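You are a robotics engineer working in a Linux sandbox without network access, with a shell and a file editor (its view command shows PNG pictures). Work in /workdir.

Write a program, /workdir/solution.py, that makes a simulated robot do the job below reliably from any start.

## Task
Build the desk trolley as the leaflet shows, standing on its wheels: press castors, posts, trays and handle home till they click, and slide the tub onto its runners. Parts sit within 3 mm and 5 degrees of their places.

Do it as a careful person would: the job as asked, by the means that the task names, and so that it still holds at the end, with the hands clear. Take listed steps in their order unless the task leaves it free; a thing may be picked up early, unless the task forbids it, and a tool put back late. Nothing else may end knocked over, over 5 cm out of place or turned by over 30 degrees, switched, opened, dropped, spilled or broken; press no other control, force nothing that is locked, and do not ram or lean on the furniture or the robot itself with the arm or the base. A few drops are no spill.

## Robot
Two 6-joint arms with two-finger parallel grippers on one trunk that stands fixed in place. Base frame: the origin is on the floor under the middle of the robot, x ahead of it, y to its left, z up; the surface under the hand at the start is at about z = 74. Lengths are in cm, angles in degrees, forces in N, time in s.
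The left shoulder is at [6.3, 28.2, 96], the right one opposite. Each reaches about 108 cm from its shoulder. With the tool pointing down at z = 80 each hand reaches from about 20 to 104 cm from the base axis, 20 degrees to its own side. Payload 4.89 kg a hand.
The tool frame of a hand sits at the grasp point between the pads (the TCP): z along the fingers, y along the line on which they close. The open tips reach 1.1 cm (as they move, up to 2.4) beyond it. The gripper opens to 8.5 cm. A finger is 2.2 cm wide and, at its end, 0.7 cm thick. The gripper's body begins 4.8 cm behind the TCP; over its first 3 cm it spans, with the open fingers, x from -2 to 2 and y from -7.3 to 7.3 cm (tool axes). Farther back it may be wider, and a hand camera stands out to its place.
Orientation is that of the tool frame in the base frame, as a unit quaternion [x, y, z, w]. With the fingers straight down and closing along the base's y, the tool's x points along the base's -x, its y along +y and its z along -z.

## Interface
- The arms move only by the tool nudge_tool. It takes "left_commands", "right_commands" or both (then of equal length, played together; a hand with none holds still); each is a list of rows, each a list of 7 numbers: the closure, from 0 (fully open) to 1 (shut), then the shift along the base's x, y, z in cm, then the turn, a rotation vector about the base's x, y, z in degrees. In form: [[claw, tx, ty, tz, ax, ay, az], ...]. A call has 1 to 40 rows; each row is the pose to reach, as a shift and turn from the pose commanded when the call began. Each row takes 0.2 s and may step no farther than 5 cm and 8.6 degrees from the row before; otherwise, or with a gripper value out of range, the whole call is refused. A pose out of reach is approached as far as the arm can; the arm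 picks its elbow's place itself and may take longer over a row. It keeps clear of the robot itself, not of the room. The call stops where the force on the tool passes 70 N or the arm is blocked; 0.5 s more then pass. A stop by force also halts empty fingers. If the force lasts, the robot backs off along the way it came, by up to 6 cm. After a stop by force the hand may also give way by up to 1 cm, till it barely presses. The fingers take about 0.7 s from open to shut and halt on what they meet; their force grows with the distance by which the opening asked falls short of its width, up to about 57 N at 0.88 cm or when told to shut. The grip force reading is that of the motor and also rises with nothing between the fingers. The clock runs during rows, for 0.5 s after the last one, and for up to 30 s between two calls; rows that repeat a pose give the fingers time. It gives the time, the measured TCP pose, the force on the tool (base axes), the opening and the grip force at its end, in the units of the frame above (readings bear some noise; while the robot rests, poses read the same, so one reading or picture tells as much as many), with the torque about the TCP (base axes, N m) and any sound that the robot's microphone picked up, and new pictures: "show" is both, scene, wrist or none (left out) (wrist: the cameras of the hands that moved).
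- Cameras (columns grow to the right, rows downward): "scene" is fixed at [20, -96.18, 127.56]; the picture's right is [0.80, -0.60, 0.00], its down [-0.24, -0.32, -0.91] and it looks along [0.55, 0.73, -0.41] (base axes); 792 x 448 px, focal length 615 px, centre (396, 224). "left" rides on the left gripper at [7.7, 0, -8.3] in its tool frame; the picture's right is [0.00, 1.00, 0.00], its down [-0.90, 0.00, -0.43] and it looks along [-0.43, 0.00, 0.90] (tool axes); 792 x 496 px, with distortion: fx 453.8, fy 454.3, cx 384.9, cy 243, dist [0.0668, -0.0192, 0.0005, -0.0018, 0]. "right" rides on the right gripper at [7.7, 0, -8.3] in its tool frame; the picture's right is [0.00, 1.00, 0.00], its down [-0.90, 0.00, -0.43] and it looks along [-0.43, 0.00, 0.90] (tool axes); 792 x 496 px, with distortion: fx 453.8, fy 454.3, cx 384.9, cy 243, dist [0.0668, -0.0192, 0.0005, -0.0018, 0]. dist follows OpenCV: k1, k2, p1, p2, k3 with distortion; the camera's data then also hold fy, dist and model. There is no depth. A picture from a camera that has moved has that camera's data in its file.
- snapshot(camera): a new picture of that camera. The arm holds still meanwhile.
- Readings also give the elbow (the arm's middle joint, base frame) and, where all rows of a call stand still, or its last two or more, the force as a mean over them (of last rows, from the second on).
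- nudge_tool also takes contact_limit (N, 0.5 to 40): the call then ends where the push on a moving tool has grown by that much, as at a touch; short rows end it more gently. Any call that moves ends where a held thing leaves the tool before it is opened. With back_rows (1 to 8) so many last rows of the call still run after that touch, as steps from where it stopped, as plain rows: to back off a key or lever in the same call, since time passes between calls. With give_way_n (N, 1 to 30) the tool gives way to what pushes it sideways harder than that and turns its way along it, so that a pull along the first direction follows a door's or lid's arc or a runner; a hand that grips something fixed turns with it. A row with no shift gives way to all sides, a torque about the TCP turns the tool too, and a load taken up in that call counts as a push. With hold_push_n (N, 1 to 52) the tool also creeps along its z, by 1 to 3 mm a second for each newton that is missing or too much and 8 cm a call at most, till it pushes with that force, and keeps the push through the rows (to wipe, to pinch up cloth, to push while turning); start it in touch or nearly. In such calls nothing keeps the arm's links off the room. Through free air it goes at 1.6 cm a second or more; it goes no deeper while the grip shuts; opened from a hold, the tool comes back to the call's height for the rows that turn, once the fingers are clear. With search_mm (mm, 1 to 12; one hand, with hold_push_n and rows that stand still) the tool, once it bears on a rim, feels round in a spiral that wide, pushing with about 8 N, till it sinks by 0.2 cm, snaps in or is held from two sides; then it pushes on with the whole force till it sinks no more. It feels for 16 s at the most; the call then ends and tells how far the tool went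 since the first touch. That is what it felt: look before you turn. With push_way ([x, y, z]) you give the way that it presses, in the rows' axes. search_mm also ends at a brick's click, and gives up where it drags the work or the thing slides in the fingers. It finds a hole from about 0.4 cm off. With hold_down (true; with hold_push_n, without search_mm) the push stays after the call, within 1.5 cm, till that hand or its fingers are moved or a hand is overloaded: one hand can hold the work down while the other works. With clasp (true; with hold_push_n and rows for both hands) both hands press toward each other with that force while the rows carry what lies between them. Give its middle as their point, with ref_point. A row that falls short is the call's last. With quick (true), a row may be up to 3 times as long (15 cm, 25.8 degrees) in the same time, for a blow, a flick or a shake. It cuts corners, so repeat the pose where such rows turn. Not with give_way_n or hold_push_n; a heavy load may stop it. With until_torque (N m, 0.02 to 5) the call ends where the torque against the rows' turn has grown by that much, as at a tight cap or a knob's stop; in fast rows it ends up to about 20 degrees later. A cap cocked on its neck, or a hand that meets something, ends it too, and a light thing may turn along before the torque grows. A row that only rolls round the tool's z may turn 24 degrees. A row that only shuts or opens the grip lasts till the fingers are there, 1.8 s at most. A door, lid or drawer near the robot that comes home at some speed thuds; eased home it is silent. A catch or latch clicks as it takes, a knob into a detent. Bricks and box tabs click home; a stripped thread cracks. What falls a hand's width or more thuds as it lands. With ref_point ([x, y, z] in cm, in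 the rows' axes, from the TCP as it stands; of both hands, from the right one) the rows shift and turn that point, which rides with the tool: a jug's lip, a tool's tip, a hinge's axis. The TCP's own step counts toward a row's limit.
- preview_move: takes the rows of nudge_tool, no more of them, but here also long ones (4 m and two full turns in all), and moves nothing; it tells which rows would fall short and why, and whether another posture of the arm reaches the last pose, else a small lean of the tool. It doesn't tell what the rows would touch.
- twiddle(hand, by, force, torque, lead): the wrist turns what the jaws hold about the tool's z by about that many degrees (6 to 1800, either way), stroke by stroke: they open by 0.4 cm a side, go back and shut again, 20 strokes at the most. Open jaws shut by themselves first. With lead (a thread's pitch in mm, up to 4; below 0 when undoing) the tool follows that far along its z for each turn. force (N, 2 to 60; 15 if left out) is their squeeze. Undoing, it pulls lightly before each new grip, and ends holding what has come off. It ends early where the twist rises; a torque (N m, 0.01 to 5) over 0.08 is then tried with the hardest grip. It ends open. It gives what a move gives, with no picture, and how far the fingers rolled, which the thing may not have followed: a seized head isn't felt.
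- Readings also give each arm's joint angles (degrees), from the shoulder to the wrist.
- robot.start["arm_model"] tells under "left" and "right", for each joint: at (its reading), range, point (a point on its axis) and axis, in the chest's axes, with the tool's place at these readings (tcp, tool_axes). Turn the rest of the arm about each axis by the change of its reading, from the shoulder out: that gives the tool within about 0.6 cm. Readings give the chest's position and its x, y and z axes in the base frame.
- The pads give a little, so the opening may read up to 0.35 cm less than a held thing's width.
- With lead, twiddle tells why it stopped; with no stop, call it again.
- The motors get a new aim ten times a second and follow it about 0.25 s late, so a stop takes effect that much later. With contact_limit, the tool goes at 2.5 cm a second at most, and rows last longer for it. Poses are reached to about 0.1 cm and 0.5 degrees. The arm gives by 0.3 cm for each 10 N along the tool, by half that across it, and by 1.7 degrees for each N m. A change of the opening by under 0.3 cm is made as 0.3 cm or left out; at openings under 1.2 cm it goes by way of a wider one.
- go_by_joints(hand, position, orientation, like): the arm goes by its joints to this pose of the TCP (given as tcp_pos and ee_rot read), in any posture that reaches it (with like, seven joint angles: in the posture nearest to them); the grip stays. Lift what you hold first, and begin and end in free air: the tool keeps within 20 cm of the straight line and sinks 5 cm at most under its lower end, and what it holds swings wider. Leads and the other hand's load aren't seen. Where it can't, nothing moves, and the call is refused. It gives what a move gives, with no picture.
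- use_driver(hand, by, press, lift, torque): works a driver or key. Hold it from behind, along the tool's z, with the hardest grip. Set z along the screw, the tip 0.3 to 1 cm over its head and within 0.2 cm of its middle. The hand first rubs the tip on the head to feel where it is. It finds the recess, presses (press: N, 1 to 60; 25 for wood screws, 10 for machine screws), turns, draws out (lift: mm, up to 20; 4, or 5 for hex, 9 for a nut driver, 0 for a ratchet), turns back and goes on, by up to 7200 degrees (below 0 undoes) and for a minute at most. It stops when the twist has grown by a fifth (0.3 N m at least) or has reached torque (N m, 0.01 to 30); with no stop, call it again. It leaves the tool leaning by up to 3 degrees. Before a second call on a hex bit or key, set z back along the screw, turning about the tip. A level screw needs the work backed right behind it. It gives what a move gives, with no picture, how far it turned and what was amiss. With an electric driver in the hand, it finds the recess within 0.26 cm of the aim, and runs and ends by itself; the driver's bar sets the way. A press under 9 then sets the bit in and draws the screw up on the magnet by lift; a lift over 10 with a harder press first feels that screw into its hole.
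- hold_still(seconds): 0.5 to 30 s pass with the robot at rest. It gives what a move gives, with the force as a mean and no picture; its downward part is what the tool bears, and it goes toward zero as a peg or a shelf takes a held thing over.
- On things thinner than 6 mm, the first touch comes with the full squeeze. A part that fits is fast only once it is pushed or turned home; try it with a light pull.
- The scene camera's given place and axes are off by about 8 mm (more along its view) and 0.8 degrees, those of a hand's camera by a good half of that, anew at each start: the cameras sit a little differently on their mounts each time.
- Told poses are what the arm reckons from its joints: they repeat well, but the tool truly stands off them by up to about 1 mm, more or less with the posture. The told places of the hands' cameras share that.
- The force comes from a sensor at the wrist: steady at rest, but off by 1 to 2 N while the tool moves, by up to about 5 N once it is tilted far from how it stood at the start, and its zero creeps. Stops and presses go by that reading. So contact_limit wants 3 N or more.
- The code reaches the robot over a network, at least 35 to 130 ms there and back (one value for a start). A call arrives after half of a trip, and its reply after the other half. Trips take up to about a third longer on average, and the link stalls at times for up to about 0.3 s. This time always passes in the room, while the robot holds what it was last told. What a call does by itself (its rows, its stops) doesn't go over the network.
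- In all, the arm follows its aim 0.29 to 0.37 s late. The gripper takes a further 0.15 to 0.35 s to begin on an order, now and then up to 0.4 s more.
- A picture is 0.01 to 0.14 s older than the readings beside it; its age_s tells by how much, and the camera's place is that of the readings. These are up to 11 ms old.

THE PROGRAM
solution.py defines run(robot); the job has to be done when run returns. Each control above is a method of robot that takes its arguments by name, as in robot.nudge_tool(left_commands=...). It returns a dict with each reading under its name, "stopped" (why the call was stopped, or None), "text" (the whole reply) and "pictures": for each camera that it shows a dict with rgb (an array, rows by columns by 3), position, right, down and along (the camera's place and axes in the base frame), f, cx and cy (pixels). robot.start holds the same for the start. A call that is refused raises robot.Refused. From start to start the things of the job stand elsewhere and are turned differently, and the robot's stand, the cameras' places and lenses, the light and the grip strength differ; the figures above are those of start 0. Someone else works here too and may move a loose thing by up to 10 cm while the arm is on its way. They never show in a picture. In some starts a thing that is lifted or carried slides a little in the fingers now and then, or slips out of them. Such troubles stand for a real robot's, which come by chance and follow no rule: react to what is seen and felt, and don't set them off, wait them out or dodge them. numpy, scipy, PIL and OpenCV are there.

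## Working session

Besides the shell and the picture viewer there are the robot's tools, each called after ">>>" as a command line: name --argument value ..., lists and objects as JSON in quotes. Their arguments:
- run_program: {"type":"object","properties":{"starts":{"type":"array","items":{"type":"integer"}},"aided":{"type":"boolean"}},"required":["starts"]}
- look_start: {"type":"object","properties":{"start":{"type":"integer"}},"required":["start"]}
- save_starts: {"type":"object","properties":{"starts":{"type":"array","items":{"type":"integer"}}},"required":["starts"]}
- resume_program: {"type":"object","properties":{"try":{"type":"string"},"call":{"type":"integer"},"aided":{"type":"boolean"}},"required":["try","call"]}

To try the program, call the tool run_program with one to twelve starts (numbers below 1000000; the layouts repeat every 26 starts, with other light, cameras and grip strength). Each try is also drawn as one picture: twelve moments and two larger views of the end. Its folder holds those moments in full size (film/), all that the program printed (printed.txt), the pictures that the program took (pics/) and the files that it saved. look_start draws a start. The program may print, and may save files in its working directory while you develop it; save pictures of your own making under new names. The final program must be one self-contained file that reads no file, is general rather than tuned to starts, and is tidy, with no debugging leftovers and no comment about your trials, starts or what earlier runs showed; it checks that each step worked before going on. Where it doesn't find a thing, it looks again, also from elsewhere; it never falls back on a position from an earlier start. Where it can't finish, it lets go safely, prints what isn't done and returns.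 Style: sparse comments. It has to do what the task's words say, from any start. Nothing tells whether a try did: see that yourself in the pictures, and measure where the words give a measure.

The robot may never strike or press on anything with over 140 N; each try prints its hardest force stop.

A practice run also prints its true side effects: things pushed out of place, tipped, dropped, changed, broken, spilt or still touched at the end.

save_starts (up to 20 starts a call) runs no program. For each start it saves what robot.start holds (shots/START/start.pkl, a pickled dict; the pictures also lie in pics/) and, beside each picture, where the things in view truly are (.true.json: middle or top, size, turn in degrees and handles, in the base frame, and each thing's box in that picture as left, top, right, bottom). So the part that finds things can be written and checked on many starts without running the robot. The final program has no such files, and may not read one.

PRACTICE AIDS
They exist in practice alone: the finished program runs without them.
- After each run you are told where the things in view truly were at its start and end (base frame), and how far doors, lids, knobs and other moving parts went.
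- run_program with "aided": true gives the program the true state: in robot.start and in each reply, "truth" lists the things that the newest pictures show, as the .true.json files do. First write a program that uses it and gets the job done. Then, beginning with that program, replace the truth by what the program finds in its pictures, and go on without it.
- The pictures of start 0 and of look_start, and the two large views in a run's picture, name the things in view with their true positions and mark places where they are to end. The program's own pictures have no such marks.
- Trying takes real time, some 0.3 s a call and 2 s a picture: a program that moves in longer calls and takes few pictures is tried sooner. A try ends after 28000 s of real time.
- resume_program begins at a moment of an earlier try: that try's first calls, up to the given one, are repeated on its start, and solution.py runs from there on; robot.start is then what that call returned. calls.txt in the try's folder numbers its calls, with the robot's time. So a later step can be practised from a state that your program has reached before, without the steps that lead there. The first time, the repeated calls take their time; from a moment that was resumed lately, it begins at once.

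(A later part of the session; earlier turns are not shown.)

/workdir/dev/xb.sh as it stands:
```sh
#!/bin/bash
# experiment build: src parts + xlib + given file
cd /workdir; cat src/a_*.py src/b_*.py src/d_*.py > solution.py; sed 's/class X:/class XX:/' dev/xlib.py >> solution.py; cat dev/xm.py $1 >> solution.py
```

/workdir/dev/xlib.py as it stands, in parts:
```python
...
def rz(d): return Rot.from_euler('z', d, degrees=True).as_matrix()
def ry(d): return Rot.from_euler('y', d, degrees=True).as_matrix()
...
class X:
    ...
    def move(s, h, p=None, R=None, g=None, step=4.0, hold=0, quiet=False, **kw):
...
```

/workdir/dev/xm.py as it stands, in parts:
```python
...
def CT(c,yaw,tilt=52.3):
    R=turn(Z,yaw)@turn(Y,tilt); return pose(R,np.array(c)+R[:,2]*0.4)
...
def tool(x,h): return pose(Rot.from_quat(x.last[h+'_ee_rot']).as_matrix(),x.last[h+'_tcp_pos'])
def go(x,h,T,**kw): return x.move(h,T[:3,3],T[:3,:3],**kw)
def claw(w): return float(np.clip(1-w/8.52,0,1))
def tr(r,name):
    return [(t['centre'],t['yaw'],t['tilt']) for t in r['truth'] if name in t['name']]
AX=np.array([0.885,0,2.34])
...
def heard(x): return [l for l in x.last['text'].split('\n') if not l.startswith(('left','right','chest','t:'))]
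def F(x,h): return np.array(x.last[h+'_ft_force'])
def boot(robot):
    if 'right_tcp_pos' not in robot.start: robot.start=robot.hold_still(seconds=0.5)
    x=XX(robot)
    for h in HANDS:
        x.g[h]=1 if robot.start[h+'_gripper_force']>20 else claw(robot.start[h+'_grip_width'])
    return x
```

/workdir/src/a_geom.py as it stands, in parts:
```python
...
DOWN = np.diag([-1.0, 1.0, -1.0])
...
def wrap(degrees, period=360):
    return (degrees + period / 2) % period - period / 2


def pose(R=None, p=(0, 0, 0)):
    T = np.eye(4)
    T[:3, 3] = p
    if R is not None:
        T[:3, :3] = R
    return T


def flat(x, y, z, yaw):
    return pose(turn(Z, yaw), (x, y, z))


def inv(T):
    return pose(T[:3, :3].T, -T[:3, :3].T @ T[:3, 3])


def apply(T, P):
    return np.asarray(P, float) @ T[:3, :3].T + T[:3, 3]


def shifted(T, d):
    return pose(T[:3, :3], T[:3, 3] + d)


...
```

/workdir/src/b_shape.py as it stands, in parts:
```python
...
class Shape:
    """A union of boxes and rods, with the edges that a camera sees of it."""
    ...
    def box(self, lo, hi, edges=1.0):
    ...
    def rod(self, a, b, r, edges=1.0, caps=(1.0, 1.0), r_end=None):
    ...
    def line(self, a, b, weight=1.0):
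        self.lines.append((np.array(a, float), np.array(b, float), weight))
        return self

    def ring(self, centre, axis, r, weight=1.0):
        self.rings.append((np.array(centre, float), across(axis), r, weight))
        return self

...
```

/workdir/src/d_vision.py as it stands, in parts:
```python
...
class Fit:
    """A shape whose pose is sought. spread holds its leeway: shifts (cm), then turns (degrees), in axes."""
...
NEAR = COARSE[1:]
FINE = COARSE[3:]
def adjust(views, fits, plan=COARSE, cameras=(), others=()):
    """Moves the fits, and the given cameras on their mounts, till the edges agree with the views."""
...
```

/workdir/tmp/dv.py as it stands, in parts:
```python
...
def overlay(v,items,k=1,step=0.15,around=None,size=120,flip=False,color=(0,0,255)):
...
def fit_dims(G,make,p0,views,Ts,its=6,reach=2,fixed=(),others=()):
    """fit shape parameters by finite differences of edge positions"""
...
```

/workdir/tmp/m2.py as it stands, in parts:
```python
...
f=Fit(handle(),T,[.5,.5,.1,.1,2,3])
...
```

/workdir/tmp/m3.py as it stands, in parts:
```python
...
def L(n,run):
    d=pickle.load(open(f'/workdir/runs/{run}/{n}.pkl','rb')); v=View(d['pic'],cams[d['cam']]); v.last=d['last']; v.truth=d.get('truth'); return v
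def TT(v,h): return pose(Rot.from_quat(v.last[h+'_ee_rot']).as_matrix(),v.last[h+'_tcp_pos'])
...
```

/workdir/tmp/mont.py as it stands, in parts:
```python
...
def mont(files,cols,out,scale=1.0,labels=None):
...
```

View /workdir/tmp/a.png

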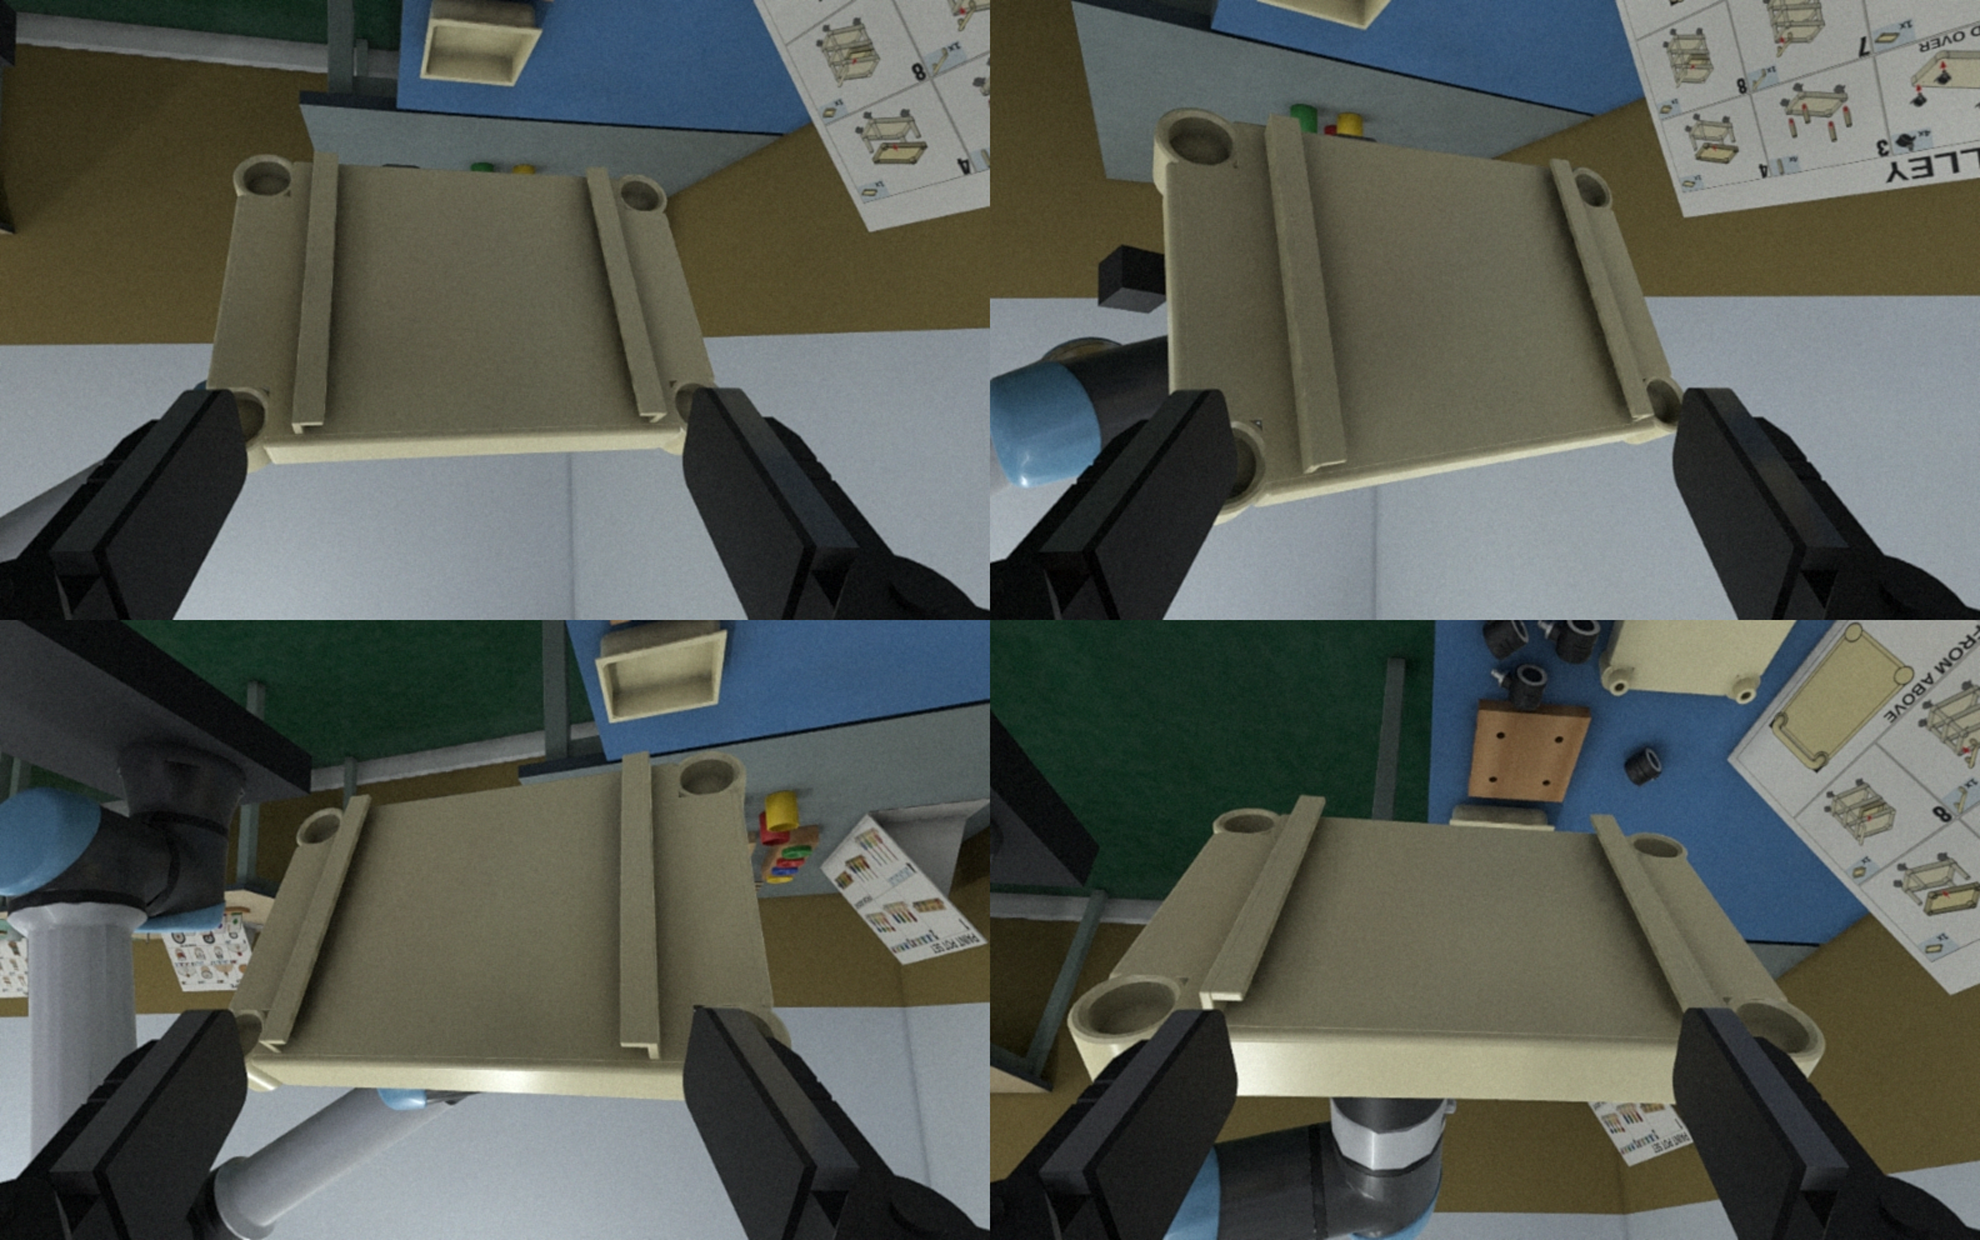

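```bash
cd /workdir; cat tmp/m3.py tmp/m2.py; ls runs/004_start0 runs/005_start0
```

```text
from dv import *
load_src('abd',globals())
from scipy.spatial.transform import Rotation as Rot
exec(open('../dev/xm.py').read())
def L(n,run):
    d=pickle.load(open(f'/workdir/runs/{run}/{n}.pkl','rb')); v=View(d['pic'],cams[d['cam']]); v.last=d['last']; v.truth=d.get('truth'); return v
def TT(v,h): return pose(Rot.from_quat(v.last[h+'_ee_rot']).as_matrix(),v.last[h+'_tcp_pos'])
if __name__=='__main__':
  ims=[]
  for n in ('g_side0','g_front0','g_front2','g_front5'):
    v=L(n,'006_start0'); T=TT(v,'right'); v.image*=1.8
    ims.append(overlay(v,[(m_hand(v.last['right_grip_width']),T)],1.5,0.1,apply(T,(0,0,-7)),330,True))
  for n in ('g_own0','g_own2','g_own3','g_own5'):
    v=L(n,'006_start0'); T=TT(v,'right'); v.image*=1.8
    ims.append(overlay(v,[(m_hand(v.last['right_grip_width']),T)],1,0.05)[250:,100:595])
  mont(ims,4,'a.png')
from m1 import *
def castor(L=1.15,rs=0.36,rc=0.73,tc=0.33,rn=0.7,rn2=0.55,ox=1.0,oz=2.35,R=1.5,w=1.3,ri=1.03,hx=0.95,hz=2.12,hr=1.5,hw=1.25):
    s=Shape().rod((0,0,-L),(0,0,0),rs,caps=(1,0)).rod((0,0,0),(0,0,tc),rc).rod((0,0,tc),(0,0,1.3),rn,caps=(0,0),r_end=rn2)
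    s.rod((ox,-w,oz),(ox,w,oz),R,caps=(1.5,1.5))
    s.rod((hx,-hw,hz),(hx,hw,hz),hr,caps=(.3,.3))
    for k in (-1,1): s.ring((ox,k*w,oz),Y,ri,2)
    return s
vs=[V(f'side{i}') for i in range(4)]+[V('cast0','004_start0'),V('base1','004_start0')]
p=dflt(castor)
fs=[Fit(castor(),CT(c,y,52),[.5,.5,.3,3,3,5],(BLACK,GREY)) for c,y in (([65.45,-22.8,74.7],-5),([68.8,-17.8,74.7],-5),([63.5,-16.3,74.7],-46))]
for it in range(6):
    adjust(vs,fs,FINE)
    p=fit_dims(globals(),castor,p,vs,[f.T for f in fs],2,(4,4,3,3,3,2)[it])
    for f in fs: f.shape=castor(**p)
print({k:round(float(v),3) for k,v in p.items()})
for f in fs: print(f.T[:3,3],angle(f.T[:3,2],Z),heading(f.T[:3,2]),f.score,apply(f.T,(p['ox'],0,p['oz'])))
ims=[overlay(v,[(f.shape,f.T) for f in fs],2.5,0.15,apply(fs[k].T,(0.5,0,1.5)),200,True) for v,k in ((vs[1],2),(vs[2],2),(vs[3],0))]

def handle(b=5.7,L=1.5,rp=0.75,rc=1.05,hc=1.0,r=0.85,x1=0,z1=1.6,x2=1.6,z2=3.7,x3=2.2,z3=4.6,y3=5.3,x4=2.5,z4=5.0,y4=4.2):
    s=Shape()
    for k in (-1,1):
        s.rod((0,k*b,0),(0,k*b,hc),rc,caps=(1,.5))
        pts=[(0,k*b,hc),(x1,k*b,z1),(x2,k*b,z2),(x3,k*y3,z3),(x4,k*y4,z4)]
        for a,c in zip(pts,pts[1:]): s.rod(a,c,r,caps=(0,0))
    s.rod((x4,-y4,z4),(x4,y4,z4),r,caps=(0,0))
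    return s
vs=[V(f'lft{i}') for i in range(3)]+[V(f'cal_right{i}') for i in (0,4,5)]
p=dflt(handle)
T=pose(turn(Z,-94)@turn(Y,2),(74.65,8.3,75.95))
f=Fit(handle(),T,[.5,.5,.1,.1,2,3])
for it in range(6):
    adjust(vs,[f],NEAR if it==0 else FINE)
    p=fit_dims(globals(),handle,p,vs,[f.T],2,(8,6,4,3,3,2)[it],fixed=('b',))
    f.shape=handle(**p)
print({k:round(float(v),3) for k,v in p.items()}); print(f.T,f.score)
ims+=[overlay(v,[(f.shape,f.T)],1.5,0.15,apply(f.T,(1,0,2.5)),333,True) for v in vs[:3]]
mont(ims,3,'a.png')
runs/004_start0:
base0.pkl
base0.png
base1.pkl
base1.png
calls.txt
cast0.pkl
cast0.png
cast1.pkl
cast1.png
film
film.png
leaf0.pkl
leaf0.png
leaf1.pkl
leaf1.png
leaf2.pkl
leaf2.png
leaf3.pkl
leaf3.png
leaf4.pkl
leaf4.png
pics
post0.pkl
post0.png
printed.txt
shelf0.pkl
shelf0.png
solution.py
top0.pkl
top0.png
tub0.pkl
tub0.png

runs/005_start0:
cal_left12.pkl
cal_left12.png
cal_left13.pkl
cal_left13.png
cal_left14.pkl
cal_left14.png
cal_left15.pkl
cal_left15.png
cal_left16.pkl
cal_left16.png
cal_left17.pkl
cal_left17.png
cal_left18.pkl
cal_left18.png
cal_left19.pkl
cal_left19.png
cal_left20.pkl
cal_left20.png
cal_right0.pkl
cal_right0.png
cal_right1.pkl
cal_right1.png
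cal_right10.pkl
cal_right10.png
cal_right2.pkl
cal_right2.png
cal_right3.pkl
cal_right3.png
cal_right4.pkl
cal_right4.png
cal_right5.pkl
cal_right5.png
cal_right6.pkl
cal_right6.png
cal_right7.pkl
cal_right7.png
cal_right8.pkl
cal_right8.png
cal_right9.pkl
cal_right9.png
calls.txt
film
film.png
lft0.pkl
lft0.png
lft1.pkl
lft1.png
lft2.pkl
lft2.png
lft3.pkl
lft3.png
lft4.pkl
lft4.png
lft5.pkl
lft5.png
pics
printed.txt
side0.pkl
side0.png
side1.pkl
side1.png
side2.pkl
side2.png
side3.pkl
side3.png
solution.py
top0.pkl
top0.png
top1.pkl
top1.png
top2.pkl
top2.png
top3.pkl
top3.png
tub0.pkl
tub0.png
tub1.pkl
tub1.png
tub2.pkl
tub2.png
tub3.pkl
tub3.png
```

```bash
cd /workdir/tmp; cat > m4.py <<'EOF'
from m3 import *
import inspect
def dflt(f): return {k:v.default for k,v in inspect.signature(f).parameters.items()}
def top(a=9.2,b=5.7,R=1.43,h=2.6,wx=10.34,wy=6.85,rh=1.05,xo=7.1,xw=6.85,xi=6.0,zl=-0.85,zb=-1.1,ly=6.85):
    s=Shape().box((-wx,-b+1.3,0),(wx,b-1.3,h),0).box((-a+1.3,-wy,0),(a-1.3,wy,h),0)
    for k in (-1,1):
        for z in (0,h):
            s.line((k*wx,-b+1.5,z),(k*wx,b-1.5,z),.3); s.line((-a+1.5,k*wy,z),(a-1.5,k*wy,z),.3)
        for j in (-1,1):
            s.rod((k*a,j*b,0),(k*a,j*b,h),R).ring((k*a,j*b,0),Z,rh,3)
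        s.box((k*xo,-ly,0),(k*xw,ly,zl)).box((k*xo,-ly,zl),(k*xi,ly,zb))
    return s
vs=[L('t_under%d'%i,'011_start0') for i in range(4)]
held=pickle.load(open('../runs/009_start0/held.pkl','rb'))
T=TT(vs[0],'right')@held
p=dflt(top); f=Fit(top(),T,[.5,.5,.5,2,2,2])
adjust(vs,[f],((8,False),(6,False))+FINE)
for it in range(6):
    adjust(vs,[f],FINE)
    p=fit_dims(globals(),top,p,vs,[f.T],2,(5,4,3,3,2,2)[it],fixed=('a','b','h'))
    f.shape=top(**p)
print({k:round(float(v),3) for k,v in p.items()},f.score); print(inv(T)@f.T)
ims=[overlay(v,[(f.shape,f.T)],5,0.1,apply(f.T,q),90,True) for v,q in ((vs[3],(6.6,-6.85,-.5)),(vs[2],(-6.6,-6.85,-.5)),(vs[1],(6.6,-6.85,-.5)),(vs[0],(-6.6,-6.85,-.5)))]
def tub(fx=6.6,fy=6.2,h=3.6,t=0.25,ox=5.8,oy=5.9,ix=5.5,iy=5.6,bx=5.8,by=5.9):
    s=Shape()
    for k in (-1,1):
        s.box((k*fx,-fy,h-t),(k*ix,fy,h),0).box((-fx,k*fy,h-t),(fx,k*iy,h),0)
        s.box((k*ox,-oy,0),(k*ix,oy,h),0).box((-ox,k*oy,0),(ox,k*iy,h),0)
        for (x,y,z) in ((fx,fy,h),(fx,fy,h-t),(ix,iy,h),(bx,by,0)):
            s.line((k*x,-y,z),(k*x,y,z)); s.line((-x,k*y,z),(x,k*y,z))
        for j in (-1,1): s.line((k*bx,j*by,0),(k*ox,j*oy,h-t))
    return s
vs=[L('tub%d'%i,'005_start0') for i in range(4)]+[L('tub0','004_start0')]
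p=dflt(tub); f=Fit(tub(),flat(68.2,-46.8,74,-91),[.5,.5,.1,.1,.1,2])
adjust(vs,[f],NEAR)
for it in range(6):
    adjust(vs,[f],FINE)
    p=fit_dims(globals(),tub,p,vs,[f.T],2,(6,5,4,3,2,2)[it])
    f.shape=tub(**p)
print({k:round(float(v),3) for k,v in p.items()},f.score); print(f.T)
ims+=[overlay(v,[(f.shape,f.T)],1.15,0.15,apply(f.T,(0,0,2)),390,True) for v in vs[:4]]
mont(ims,4,'a.png')
EOF
python m4.py
```

```text
{'a': 9.2, 'b': 5.7, 'R': 1.443, 'h': 2.6, 'wx': 10.375, 'wy': 6.806, 'rh': 1.0, 'xo': 7.103, 'xw': 6.911, 'xi': 5.978, 'zl': -0.936, 'zb': -1.076, 'ly': 6.846} 0.6275572977107235
[[ 1.    0.   -0.   -0.07]
 [-0.    1.   -0.    0.12]
 [ 0.    0.    1.    0.14]
 [ 0.    0.    0.    1.  ]]Traceback (most recent call last):
  File "/workdir/tmp/m4.py", line 33, in <module>
    vs=[L('tub%d'%i,'005_start0') for i in range(4)]+[L('tub0','004_start0')]
                                                      ~^^^^^^^^^^^^^^^^^^^^^
  File "/workdir/tmp/m3.py", line 6, in L
    d=pickle.load(open(f'/workdir/runs/{run}/{n}.pkl','rb')); v=View(d['pic'],cams[d['cam']]); v.last=d['last']; v.truth=d.get('truth'); return v
                                                                                   ~^^^^^^^
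KeyError: 'cam'
```

View /workdir/tmp/a.png

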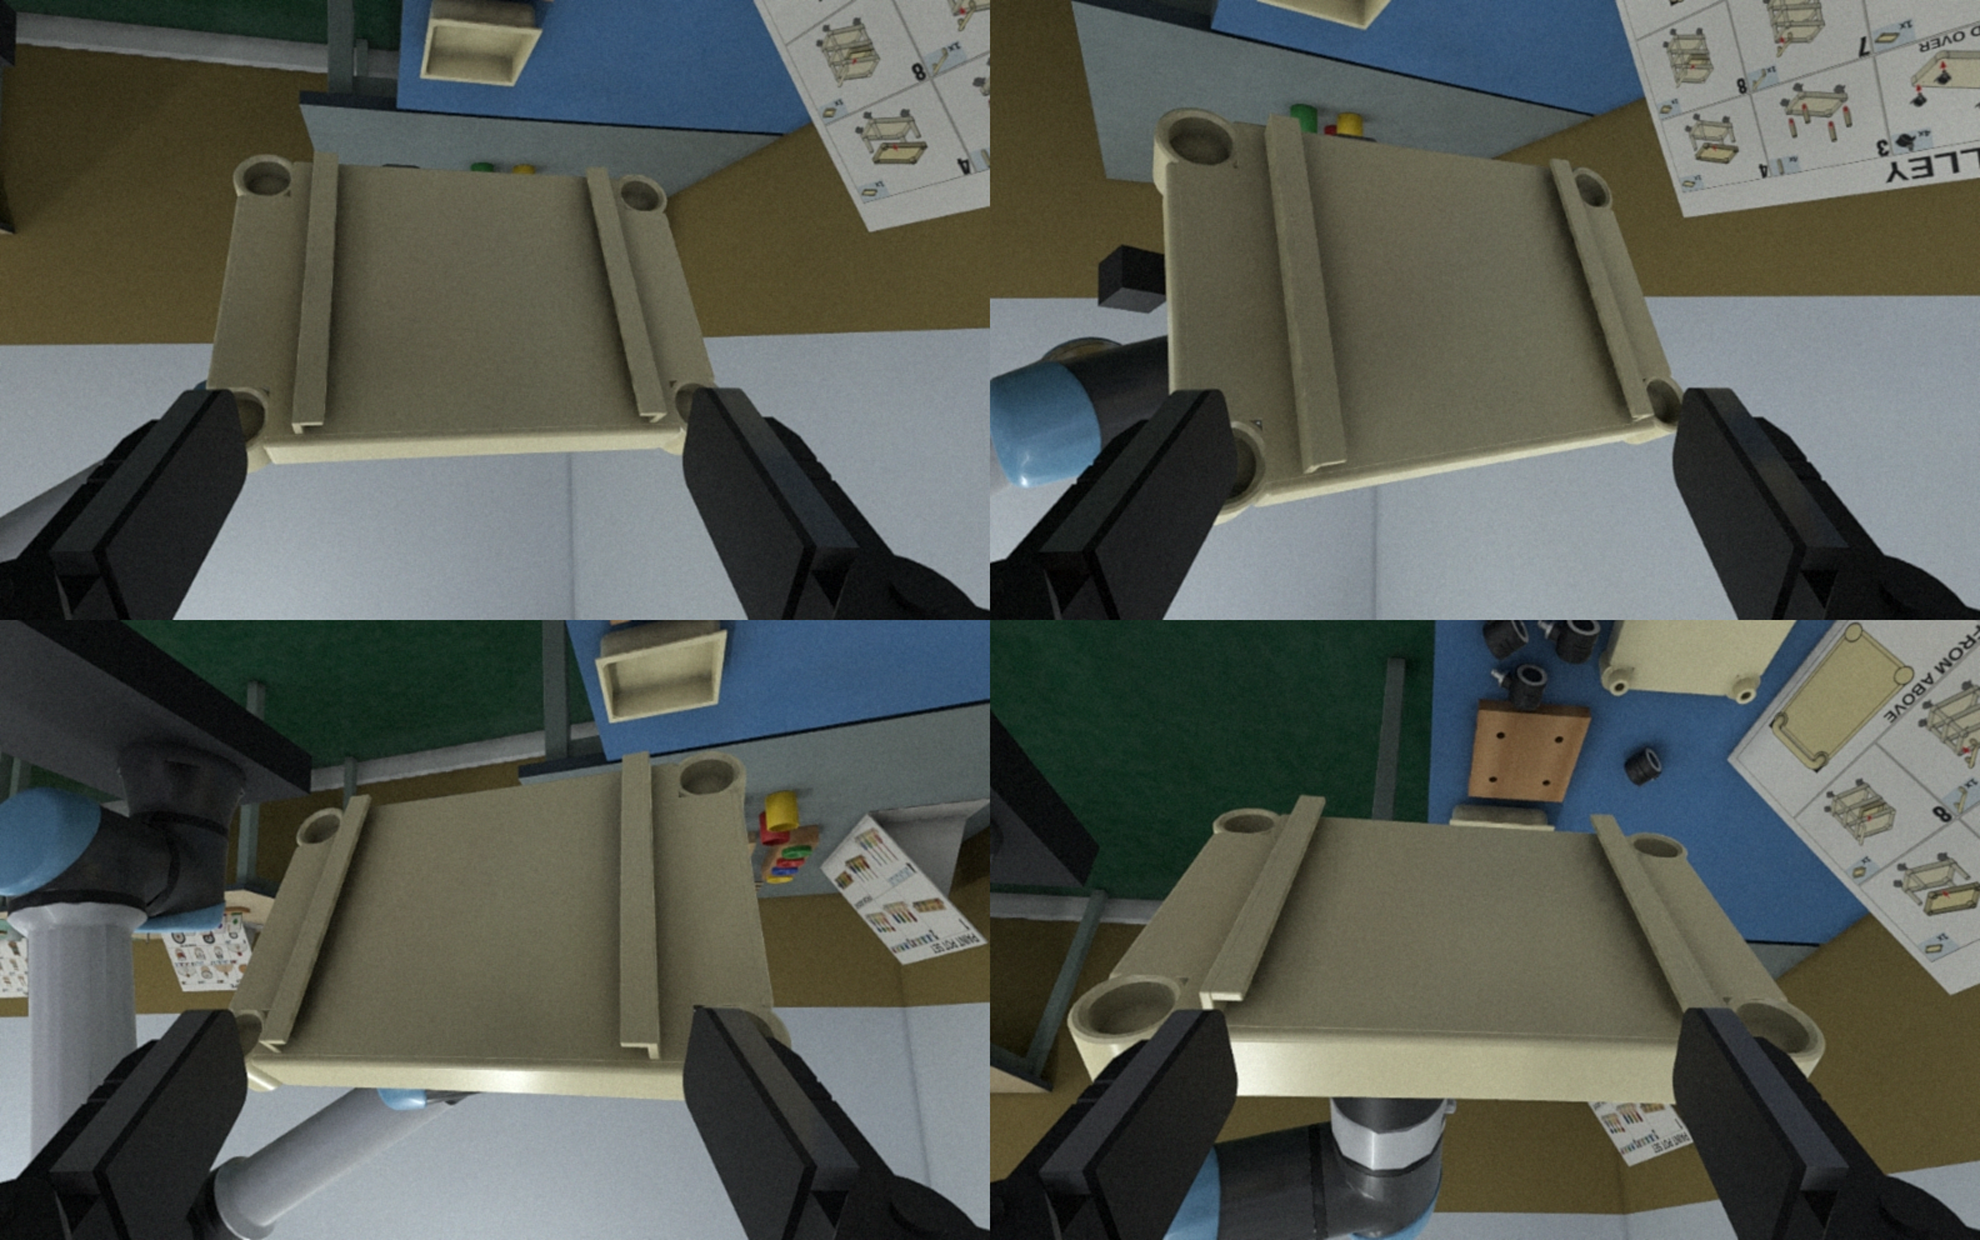

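```bash
cd /workdir/tmp; sed -i "s/+\[L('tub0','004_start0')\]//" m4.py; rm a.png; python m4.py
```

```text
{'a': 9.2, 'b': 5.7, 'R': 1.443, 'h': 2.6, 'wx': 10.375, 'wy': 6.806, 'rh': 1.0, 'xo': 7.103, 'xw': 6.911, 'xi': 5.978, 'zl': -0.936, 'zb': -1.076, 'ly': 6.846} 0.6275572977107235
[[ 1.    0.   -0.   -0.07]
 [-0.    1.   -0.    0.12]
 [ 0.    0.    1.    0.14]
 [ 0.    0.    0.    1.  ]]
{'fx': 6.616, 'fy': 6.2, 'h': 3.601, 't': 0.149, 'ox': 5.873, 'oy': 5.845, 'ix': 5.679, 'iy': 5.628, 'bx': 5.769, 'by': 5.824} 0.7542080972035164
[[ -0.01   1.    -0.    68.12]
 [ -1.    -0.01   0.   -46.72]
 [  0.     0.     1.    74.  ]
 [  0.     0.     0.     1.  ]]
```

View /workdir/tmp/a.png

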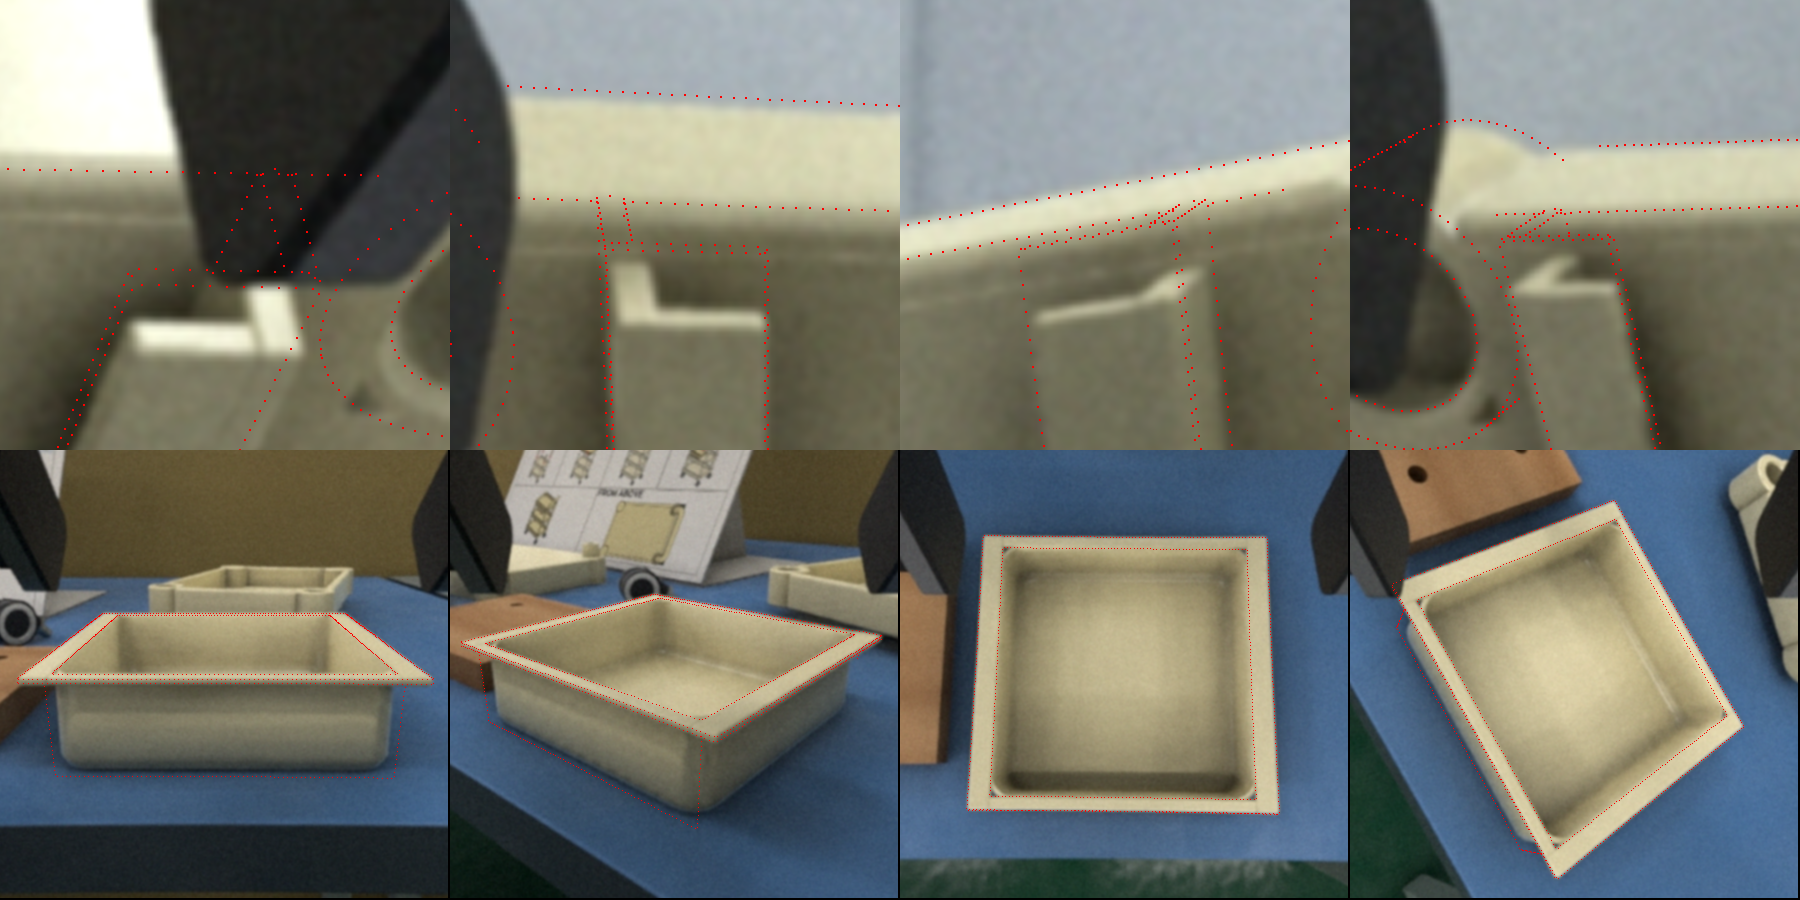

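```bash
cd /workdir
cat dev/e2.py dev/e3.py; cat runs/008_start0/printed.txt
```

```text
def run(robot):
    x=XX(robot); h='right'
    C=pose(turn(Z,143)@turn(Y,52.3),(84.03,-33.17,75.0))
    ax=apply(C,AX)
    G=pose(rz(143-180)@DOWN,ax+[0,0,0.9])
    go(x,h,shifted(G,[0,0,8]),g=claw(4.5)); go(x,h,G,step=2,hold=1)
    x.move(h,g=1,hold=5); x.st(h,'grip')
    a_t=apply(inv(tool(x,h)),ax)
    go(x,h,shifted(G,[0,0,8]))
    hole=np.array([81.385-5.7,-11.479+9.2,73.95+3.92])
    P=hole+[0,0,7]
    x.move(h,P,DOWN)
    x.move('left',[70,12,100],rz(-90)@DOWN)
    x.aim('left',hole+[0,0,3],19,-90,62)
    def meas(tag):
        v=look(x,'left',tag); look(x,h,tag+'r'); Tt=tool(x,h)
        best=None
        for sg in (0,180):
          for a in (-25,-12,0,12):
            R=rz(sg)@ry(a); T=pose(R,apply(Tt,a_t)-R@AX)
            f=adjust([v],[Fit(m_castor(),T,[.2,.05,.2,.5,10,.5],pivot=AX)],((6,False),)+FINE)
            if best is None or f.score>best.score: best=f
        print(tag,'tilt',angle(best.T[:3,2],Z).round(1),best.T[:3,2],'tip',apply(best.T,(0,0,-1.1))-hole,'axle',apply(inv(Tt),apply(best.T,AX)),round(best.score,2),tr(robot.snapshot(camera='left'),'castor'))
        cv2.imwrite(tag+'o.png',v.rgb if 0 else cv2.getRectSubPix(np.clip(v.image[...,::-1]*1.5,0,255).astype(np.uint8),(220,220),tuple(v.project(apply(best.T,[[0,0,0.5]]))[0]))[::-1,::-1])
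        return best
    meas('p0')
    for k,a in enumerate((-25,15,-25)):
        R=ry(a)@DOWN; x.move(h,P-R@a_t-[0,0,0.9],R); f=meas(f'p{k+1}')
def run(robot):
    x=XX(robot) if 'right_tcp_pos' in robot.start else None
    if x is None:
        robot.start=robot.hold_still(seconds=0.5); x=XX(robot)
    h='right'; x.g[h]=1
    a_t=np.array([0,0,0.9])
    hole=np.array([81.385-5.7,-11.479+9.2,73.95+3.92])
    R=x.R[h]
    ims=[]
    def at(dx,dz,dy=0,pic=True):
        x.move(h,hole+[dx,dy,3.44+dz]-R@a_t,R,hold=1)
        L=x.last; a=apply(tool(x,h),a_t)-hole-[0,0,3.44]
        s=''
        if pic:
            r=robot.snapshot(camera='left'); s=[t for t in tr(r,'castor') if t[0][2]>76],tr(r,'base')
            v=View(r['pictures']['left'],cams['left'])
            ims.append(cv2.getRectSubPix(np.clip(v.image[...,::-1]*1.5,0,255).astype(np.uint8),(160,160),tuple(v.project(np.array([hole+[0,0,1]]))[0]))[::-1,::-1])
        print((dx,dz),a,'F',L[h+'_ft_force'],s,[l for l in L['text'].split('\n') if not l.startswith(('left','right','chest','t:'))])
    for dx,dz in ((0,0.5),(0,0.1),(0,-0.1),(0,-0.3),(-0.3,-0.3),(-0.6,-0.4),(-0.885,-0.5),(-0.885,-0.8),(-0.885,-1.1),(-0.885,-1.4),(-0.885,-1.7),(-0.885,-2.0),(-0.885,-2.4),(-0.885,-2.8)):
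        at(dx,dz)
        if x.last[h+'_ft_force'][2]>40: break
    at(-0.885,-1.1)
    at(-0.885,-0.9)
    x.move(h,g=claw(4.5),hold=4); at(-0.885,4)
    while len(ims)%6: ims.append(ims[0]*0)
    cv2.imwrite('m.png',cv2.resize(np.vstack([np.hstack(ims[i:i+6]) for i in range(0,len(ims),6)]),None,fx=1.5,fy=1.5))
(0, 0.5) [ 0.13 -0.02  0.59] F [6.1, -2.0, 3.4] ([([76.0, -2.3, 78.9], 179.0, 20)], [([81.5, -11.5, 75.3], -90.0, 180)]) []
(0, 0.1) [ 0.15 -0.01  0.15] F [6.0, -1.2, 2.9] ([([76.0, -2.3, 78.5], 179.0, 19)], [([81.5, -11.5, 75.3], -90.0, 180)]) []
(0, -0.1) [ 0.14 -0.05 -0.07] F [5.5, -0.9, 3.5] ([([76.0, -2.3, 78.3], 180.0, 21)], [([81.5, -11.5, 75.3], -90.0, 180)]) []
(0, -0.3) [ 0.15 -0.02 -0.16] F [5.3, -1.1, 4.9] ([], []) []
(-0.3, -0.3) [-0.06 -0.05 -0.19] F [9.6, 0.2, 4.8] ([([75.9, -2.4, 78.1], 180.0, 17)], [([81.5, -11.6, 75.3], -90.0, 180)]) []
(-0.6, -0.4) [-0.23 -0.1  -0.19] F [12.9, -1.0, 5.1] ([([75.9, -2.4, 78.1], 178.0, 15)], [([81.5, -11.6, 75.3], -90.0, 180)]) []
(-0.885, -0.5) [-0.5  -0.19 -0.34] F [18.5, -0.5, 4.4] ([], []) []
(-0.885, -0.8) [-0.48 -0.19 -0.34] F [16.9, -0.8, 10.0] ([([75.9, -2.5, 78.0], 173.0, 10)], [([81.6, -11.6, 75.3], -90.0, 180)]) []
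(-0.885, -1.1) [-0.48 -0.19 -0.34] F [15.8, -1.4, 13.8] ([([75.9, -2.5, 78.0], 173.0, 10)], [([81.6, -11.6, 75.3], -90.0, 180)]) []
(-0.885, -1.4) [-0.49 -0.19 -0.35] F [14.6, -2.2, 19.2] ([([75.9, -2.5, 78.0], 173.0, 10)], [([81.6, -11.6, 75.3], -90.0, 180)]) []
(-0.885, -1.7) [-0.5  -0.19 -0.37] F [13.7, -2.8, 24.2] ([([75.9, -2.5, 78.0], 173.0, 9)], [([81.6, -11.6, 75.3], -90.0, 180)]) []
(-0.885, -2.0) [-0.55 -0.18 -0.41] F [12.7, -3.8, 29.4] ([([75.9, -2.5, 78.0], 173.0, 9)], [([81.6, -11.6, 75.3], -90.0, 180)]) []
(-0.885, -2.4) [-0.41 -0.11 -1.05] F [17.8, -1.1, 25.7] ([([76.5, -2.4, 77.5], 175.0, 0)], [([82.0, -11.7, 75.3], -91.0, 180)]) ['heard: snap']
(-0.885, -2.8) [-0.4  -0.11 -1.05] F [14.1, -2.2, 31.8] ([([76.5, -2.4, 77.5], 175.0, 0)], [([82.0, -11.7, 75.3], -91.0, 180)]) []
(-0.885, -1.1) [-0.48 -0.16 -1.02] F [17.3, -0.3, 3.4] ([([76.4, -2.5, 77.5], 175.0, 0)], [([81.9, -11.8, 75.3], -91.0, 180)]) []
(-0.885, -0.9) [-0.51 -0.16 -0.94] F [18.0, 0.2, 1.9] ([([76.3, -2.5, 77.6], 176.0, 1)], [([81.9, -11.8, 75.4], -91.0, 179)]) []
(-0.885, 4) [-0.91 -0.01  3.99] F [1.2, -0.8, 0.5] ([([76.5, -2.6, 77.5], 175.0, 0)], [([82.0, -11.9, 75.3], -91.0, 180)]) []
```

```bash
cd /workdir; cat > dev/e6.py <<'EOF'
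def run(robot):
    x=boot(robot); h='right'
    x.move('left',[50,40,105],DOWN)
    B=np.array([81.45,-11.48])
    cs=[((84.4,-33.4),143),((68.85,-17.8),-5),((63.55,-16.3),-46),((65.45,-22.8),-5)]
    holes=[((5.7,-9.2),-45),((5.7,9.2),45),((-5.7,9.2),135),((-5.7,-9.2),-135)]
    for n,((c,yaw),(d,psi)) in enumerate(zip(cs,holes)):
        C=CT([c[0],c[1],74.7],yaw); ax=apply(C,AX)
        k=0 if abs(wrap(yaw))<90 else 180
        G=pose(rz(yaw+k)@DOWN,ax+[0,0,0.9])
        go(x,h,shifted(G,[0,0,12]),g=claw(3.7)); go(x,h,G,step=2,hold=1)
        x.move(h,g=1,hold=5); print('grip',x.last[h+'_grip_width'])
        go(x,h,shifted(G,[0,0,12]))
        hole=np.array([B[0]+d[0],B[1]+d[1],77.92]); R=rz(psi+k)@DOWN; u=rz(psi)@[1,0,0]; v=rz(psi)@[0,1,0]
        x.move(h,hole+[0,0,11],R); x.move(h,hole+[0,0,5.5],R,hold=1); f0=F(x,h)
        r=robot.snapshot(camera=h); t=[t for t in tr(r,'castor') if t[0][2]>78]; print(t)
        tilt=t[0][2] if t else 18
        off=-(rz(0)@ry(tilt)@(np.array([0,0,-1.1])-AX))
        def at(du,dz):
            x.move(h,hole+u*du+[0,0,3.44+0.9+dz],R,hold=1)
            a=tool(x,h)[:3,3]-hole-[0,0,4.34]; f=F(x,h)-f0
            print((round(du,2),dz),np.array([a@u,a@v,a[2]]),np.array([f@u,f@v,f[2]]),heard(x))
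            return heard(x) or f[2]>45
        o=off[0]
        for du,dz in ((o,0.4),(o,-0.2),(.885,-0.4),(.885,-0.7),(.885,-1.0),(.885,-1.3),(.885,-1.7),(.885,-2.0),(.885,-2.3),(.885,-2.6),(.885,-2.9),(.885,-3.3)):
            if at(du,dz): break
        x.move(h,tool(x,h)[:3,3]); x.move(h,g=claw(4.5),hold=4); x.move(h,x.p[h]+[0,0,8])
        r=robot.snapshot(camera=h); print([t for t in tr(r,'castor') if t[0][2]>76],tr(r,'base'))
EOF
dev/xb.sh dev/e6.py
```

```text
(no output)
```

>>> run_program --starts '[0]' --aided true

```text
start 0: the program ran to its end; ended at 138 s after 96 calls; force stops 0; side effects: none; picture: runs/012_start0/film.png
truly, at the start (base frame, cm): desk trolley base middle [81.5, -11.5, 75.3], turned -90.0 degrees; small hanging tub middle [68.2, -46.8, 75.8], turned -91.0 degrees; small castor middle [65.5, -22.8, 74.7], turned -5.0 degrees; small castor middle [68.9, -17.8, 74.7], turned -5.0 degrees; small castor middle [84.4, -33.4, 74.7], turned 143.0 degrees; small castor middle [63.6, -16.3, 74.7], turned -46.0 degrees; short post middle [64.3, 33.3, 79.5], turned -92.0 degrees; short post middle [64.1, 28.3, 79.5], turned -92.0 degrees; short post middle [63.9, 23.3, 79.5], turned -92.0 degrees; short post middle [63.7, 18.3, 79.5], turned -92.0 degrees; desk trolley shelf middle [92.6, 27.0, 75.3], turned -26.0 degrees; desk trolley top middle [93.9, -50.8, 75.8], turned 162.0 degrees; small push handle middle [74.6, 7.1, 78.3], turned -94.0 degrees; short post middle [69.7, 33.1, 79.5], turned -92.0 degrees; short post middle [69.5, 28.1, 79.5], turned -92.0 degrees; short post middle [69.3, 23.1, 79.5], turned -92.0 degrees
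truly, at the end (base frame, cm): 
p 4.44
move right [ 71.55 -18.04  88.58] stopped stopped in row 3 (right hand): the held thing left the tool; the commanded pose is now the measured one err [-0.02 -0.   -2.04]
[]
no ik right [88.5  -0.93 82.66]
(np.float64(1.9), 0.4) [0.04 0.03 1.19] [0. 0. 0.] []
no ik right [88.5  -0.93 82.06]
(np.float64(1.9), -0.2) [0.04 0.03 1.19] [0. 0. 0.] []
(0.89, -0.4) [ 0.89  0.01 -0.42] [ 0.   -0.42  0.4 ] []
(0.89, -0.7) [ 0.89 -0.01 -0.74] [ 0.21 -0.35  0.5 ] []
(0.89, -1.0) [ 0.9   0.01 -0.99] [-0.42  0.14  0.7 ] []
(0.89, -1.3) [ 0.9  -0.01 -1.31] [ 0.07 -0.35  1.3 ] []
(0.89, -1.7) [ 0.91  0.   -1.7 ] [-0.42  0.    0.2 ] []
(0.89, -2.0) [ 0.91  0.02 -2.03] [0.42 0.28 0.5 ] []
(0.89, -2.3) [ 0.91  0.01 -2.37] [ 0.   -0.42  0.6 ] []
(0.89, -2.6) [ 0.92  0.   -2.61] [0.42 0.28 0.7 ] []
(0.89, -2.9) [ 0.88  0.01 -2.9 ] [-0.21 -0.07  0.4 ] []
(0.89, -3.3) [ 0.91  0.   -3.32] [0.   0.14 1.1 ] []
[] []
grip 2.71
[([76.0, -2.5, 79.6], 136.0, 15)]
(np.float64(1.75), 0.4) [ 1.75 -0.04  0.38] [-0.49  0.92 -0.7 ] []
(np.float64(1.75), -0.2) [ 1.77 -0.02 -0.2 ] [ 0.57  0.71 -0.1 ] []
(0.89, -0.4) [ 0.88 -0.04 -0.4 ] [ 0.42  0.71 -0.5 ] []
(0.89, -0.7) [ 0.91 -0.04 -0.73] [ 0.49  0.07 -0.2 ] []
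(0.89, -1.0) [ 0.9  -0.04 -0.94] [ 0.71  0.85 -0.4 ] []
(0.89, -1.3) [ 0.88 -0.04 -1.01] [0.49 2.05 4.5 ] []
(0.89, -1.7) [ 0.84 -0.05 -1.01] [ 0.92  3.46 11.7 ] []
(0.89, -2.0) [ 0.87 -0.06 -1.01] [ 0.99  5.52 18.7 ] []
(0.89, -2.3) [ 0.83 -0.07 -1.01] [ 1.34  6.29 24.3 ] []
(0.89, -2.6) [ 0.86 -0.07 -1.01] [ 1.34  5.44 28.5 ] []
(0.89, -2.9) [ 0.79 -0.08 -1.02] [ 1.2   6.72 34.8 ] []
move right [75.12 -1.65 78.96] stopped None err [ 0.22 -0.05  2.28]
(0.89, -3.3) [ 0.7  -0.12 -1.02] [ 0.57  7.92 40.6 ] []
move right [75.34 -1.7  89.24] stopped None err [-0.21  0.06 -2.31]
[] []
grip 2.69
[]
(np.float64(1.9), 0.4) [ 1.93 -0.04  0.42] [-0.57  0.    0.2 ] []
(np.float64(1.9), -0.2) [ 1.93 -0.05 -0.08] [-0.57 -0.57 -0.6 ] []
(0.89, -0.4) [ 0.94 -0.01 -0.37] [ 0.64 -0.07  0.  ] []
(0.89, -0.7) [ 0.92 -0.01 -0.7 ] [ 0.28  0.42 -0.4 ] []
(0.89, -1.0) [ 0.91 -0.01 -0.98] [ 1.13 -0.14  0.  ] []
(0.89, -1.3) [ 0.93 -0.02 -1.31] [ 0.57 -0.42 -0.3 ] []
(0.89, -1.7) [ 0.92 -0.   -1.62] [ 0.14 -0.    0.3 ] []
(0.89, -2.0) [ 0.92 -0.01 -1.94] [ 0.57 -0.57 -1.1 ] []
(0.89, -2.3) [ 0.91  0.01 -2.23] [ 0.35 -0.21 -0.1 ] []
(0.89, -2.6) [ 0.91  0.01 -2.54] [-0.14 -0.42  0.1 ] []
(0.89, -2.9) [ 0.91 -0.01 -2.83] [ 0.21  0.49 -0.2 ] []
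(0.89, -3.3) [ 0.92  0.01 -3.24] [ 0.14 -0.42 -0.5 ] []
[] []
```

```bash
cd /workdir; head -22 runs/012_start0/printed.txt; sed -i 's/ry(tilt)@/ry(-tilt)@/' dev/e6.py
```

```text
grip 2.69
[([87.1, -20.6, 79.6], -45.0, 16)]
(np.float64(1.8), 0.4) [ 1.8  -0.01  0.38] [-0.35 -0.21 -0.4 ] []
(np.float64(1.8), -0.2) [ 1.77 -0.01 -0.22] [ 0.14  0.14 -0.5 ] []
(0.89, -0.4) [ 0.86  0.   -0.42] [ 0.07 -0.64 -0.6 ] []
(0.89, -0.7) [ 0.88 -0.02 -0.6 ] [ 0.35 -0.35  1.8 ] []
(0.89, -1.0) [ 0.94 -0.02 -0.61] [ 0.57 -1.27  6.7 ] []
(0.89, -1.3) [ 0.98 -0.03 -0.6 ] [ 1.63 -1.77 11.9 ] []
(0.89, -1.7) [ 1.12 -0.03 -0.65] [ 2.97 -2.55 17.9 ] []
(0.89, -2.0) [ 1.15 -0.02 -0.66] [ 4.45 -4.74 21.4 ] []
(0.89, -2.3) [ 0.84  0.02 -2.65] [-0.14 -0.   -2.1 ] []
(0.89, -2.6) [ 0.87  0.05 -2.64] [ 0.35 -0.21 -1.1 ] []
(0.89, -2.9) [ 0.86  0.02 -2.93] [-0.57  0.14 -1.  ] []
(0.89, -3.3) [ 0.88  0.01 -3.34] [ 0.   -0.57 -0.9 ] []
[] []
grip 4.44
move right [ 71.55 -18.04  88.58] stopped stopped in row 3 (right hand): the held thing left the tool; the commanded pose is now the measured one err [-0.02 -0.   -2.04]
[]
no ik right [88.5  -0.93 82.66]
(np.float64(1.9), 0.4) [0.04 0.03 1.19] [0. 0. 0.] []
no ik right [88.5  -0.93 82.06]
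(np.float64(1.9), -0.2) [0.04 0.03 1.19] [0. 0. 0.] []
```

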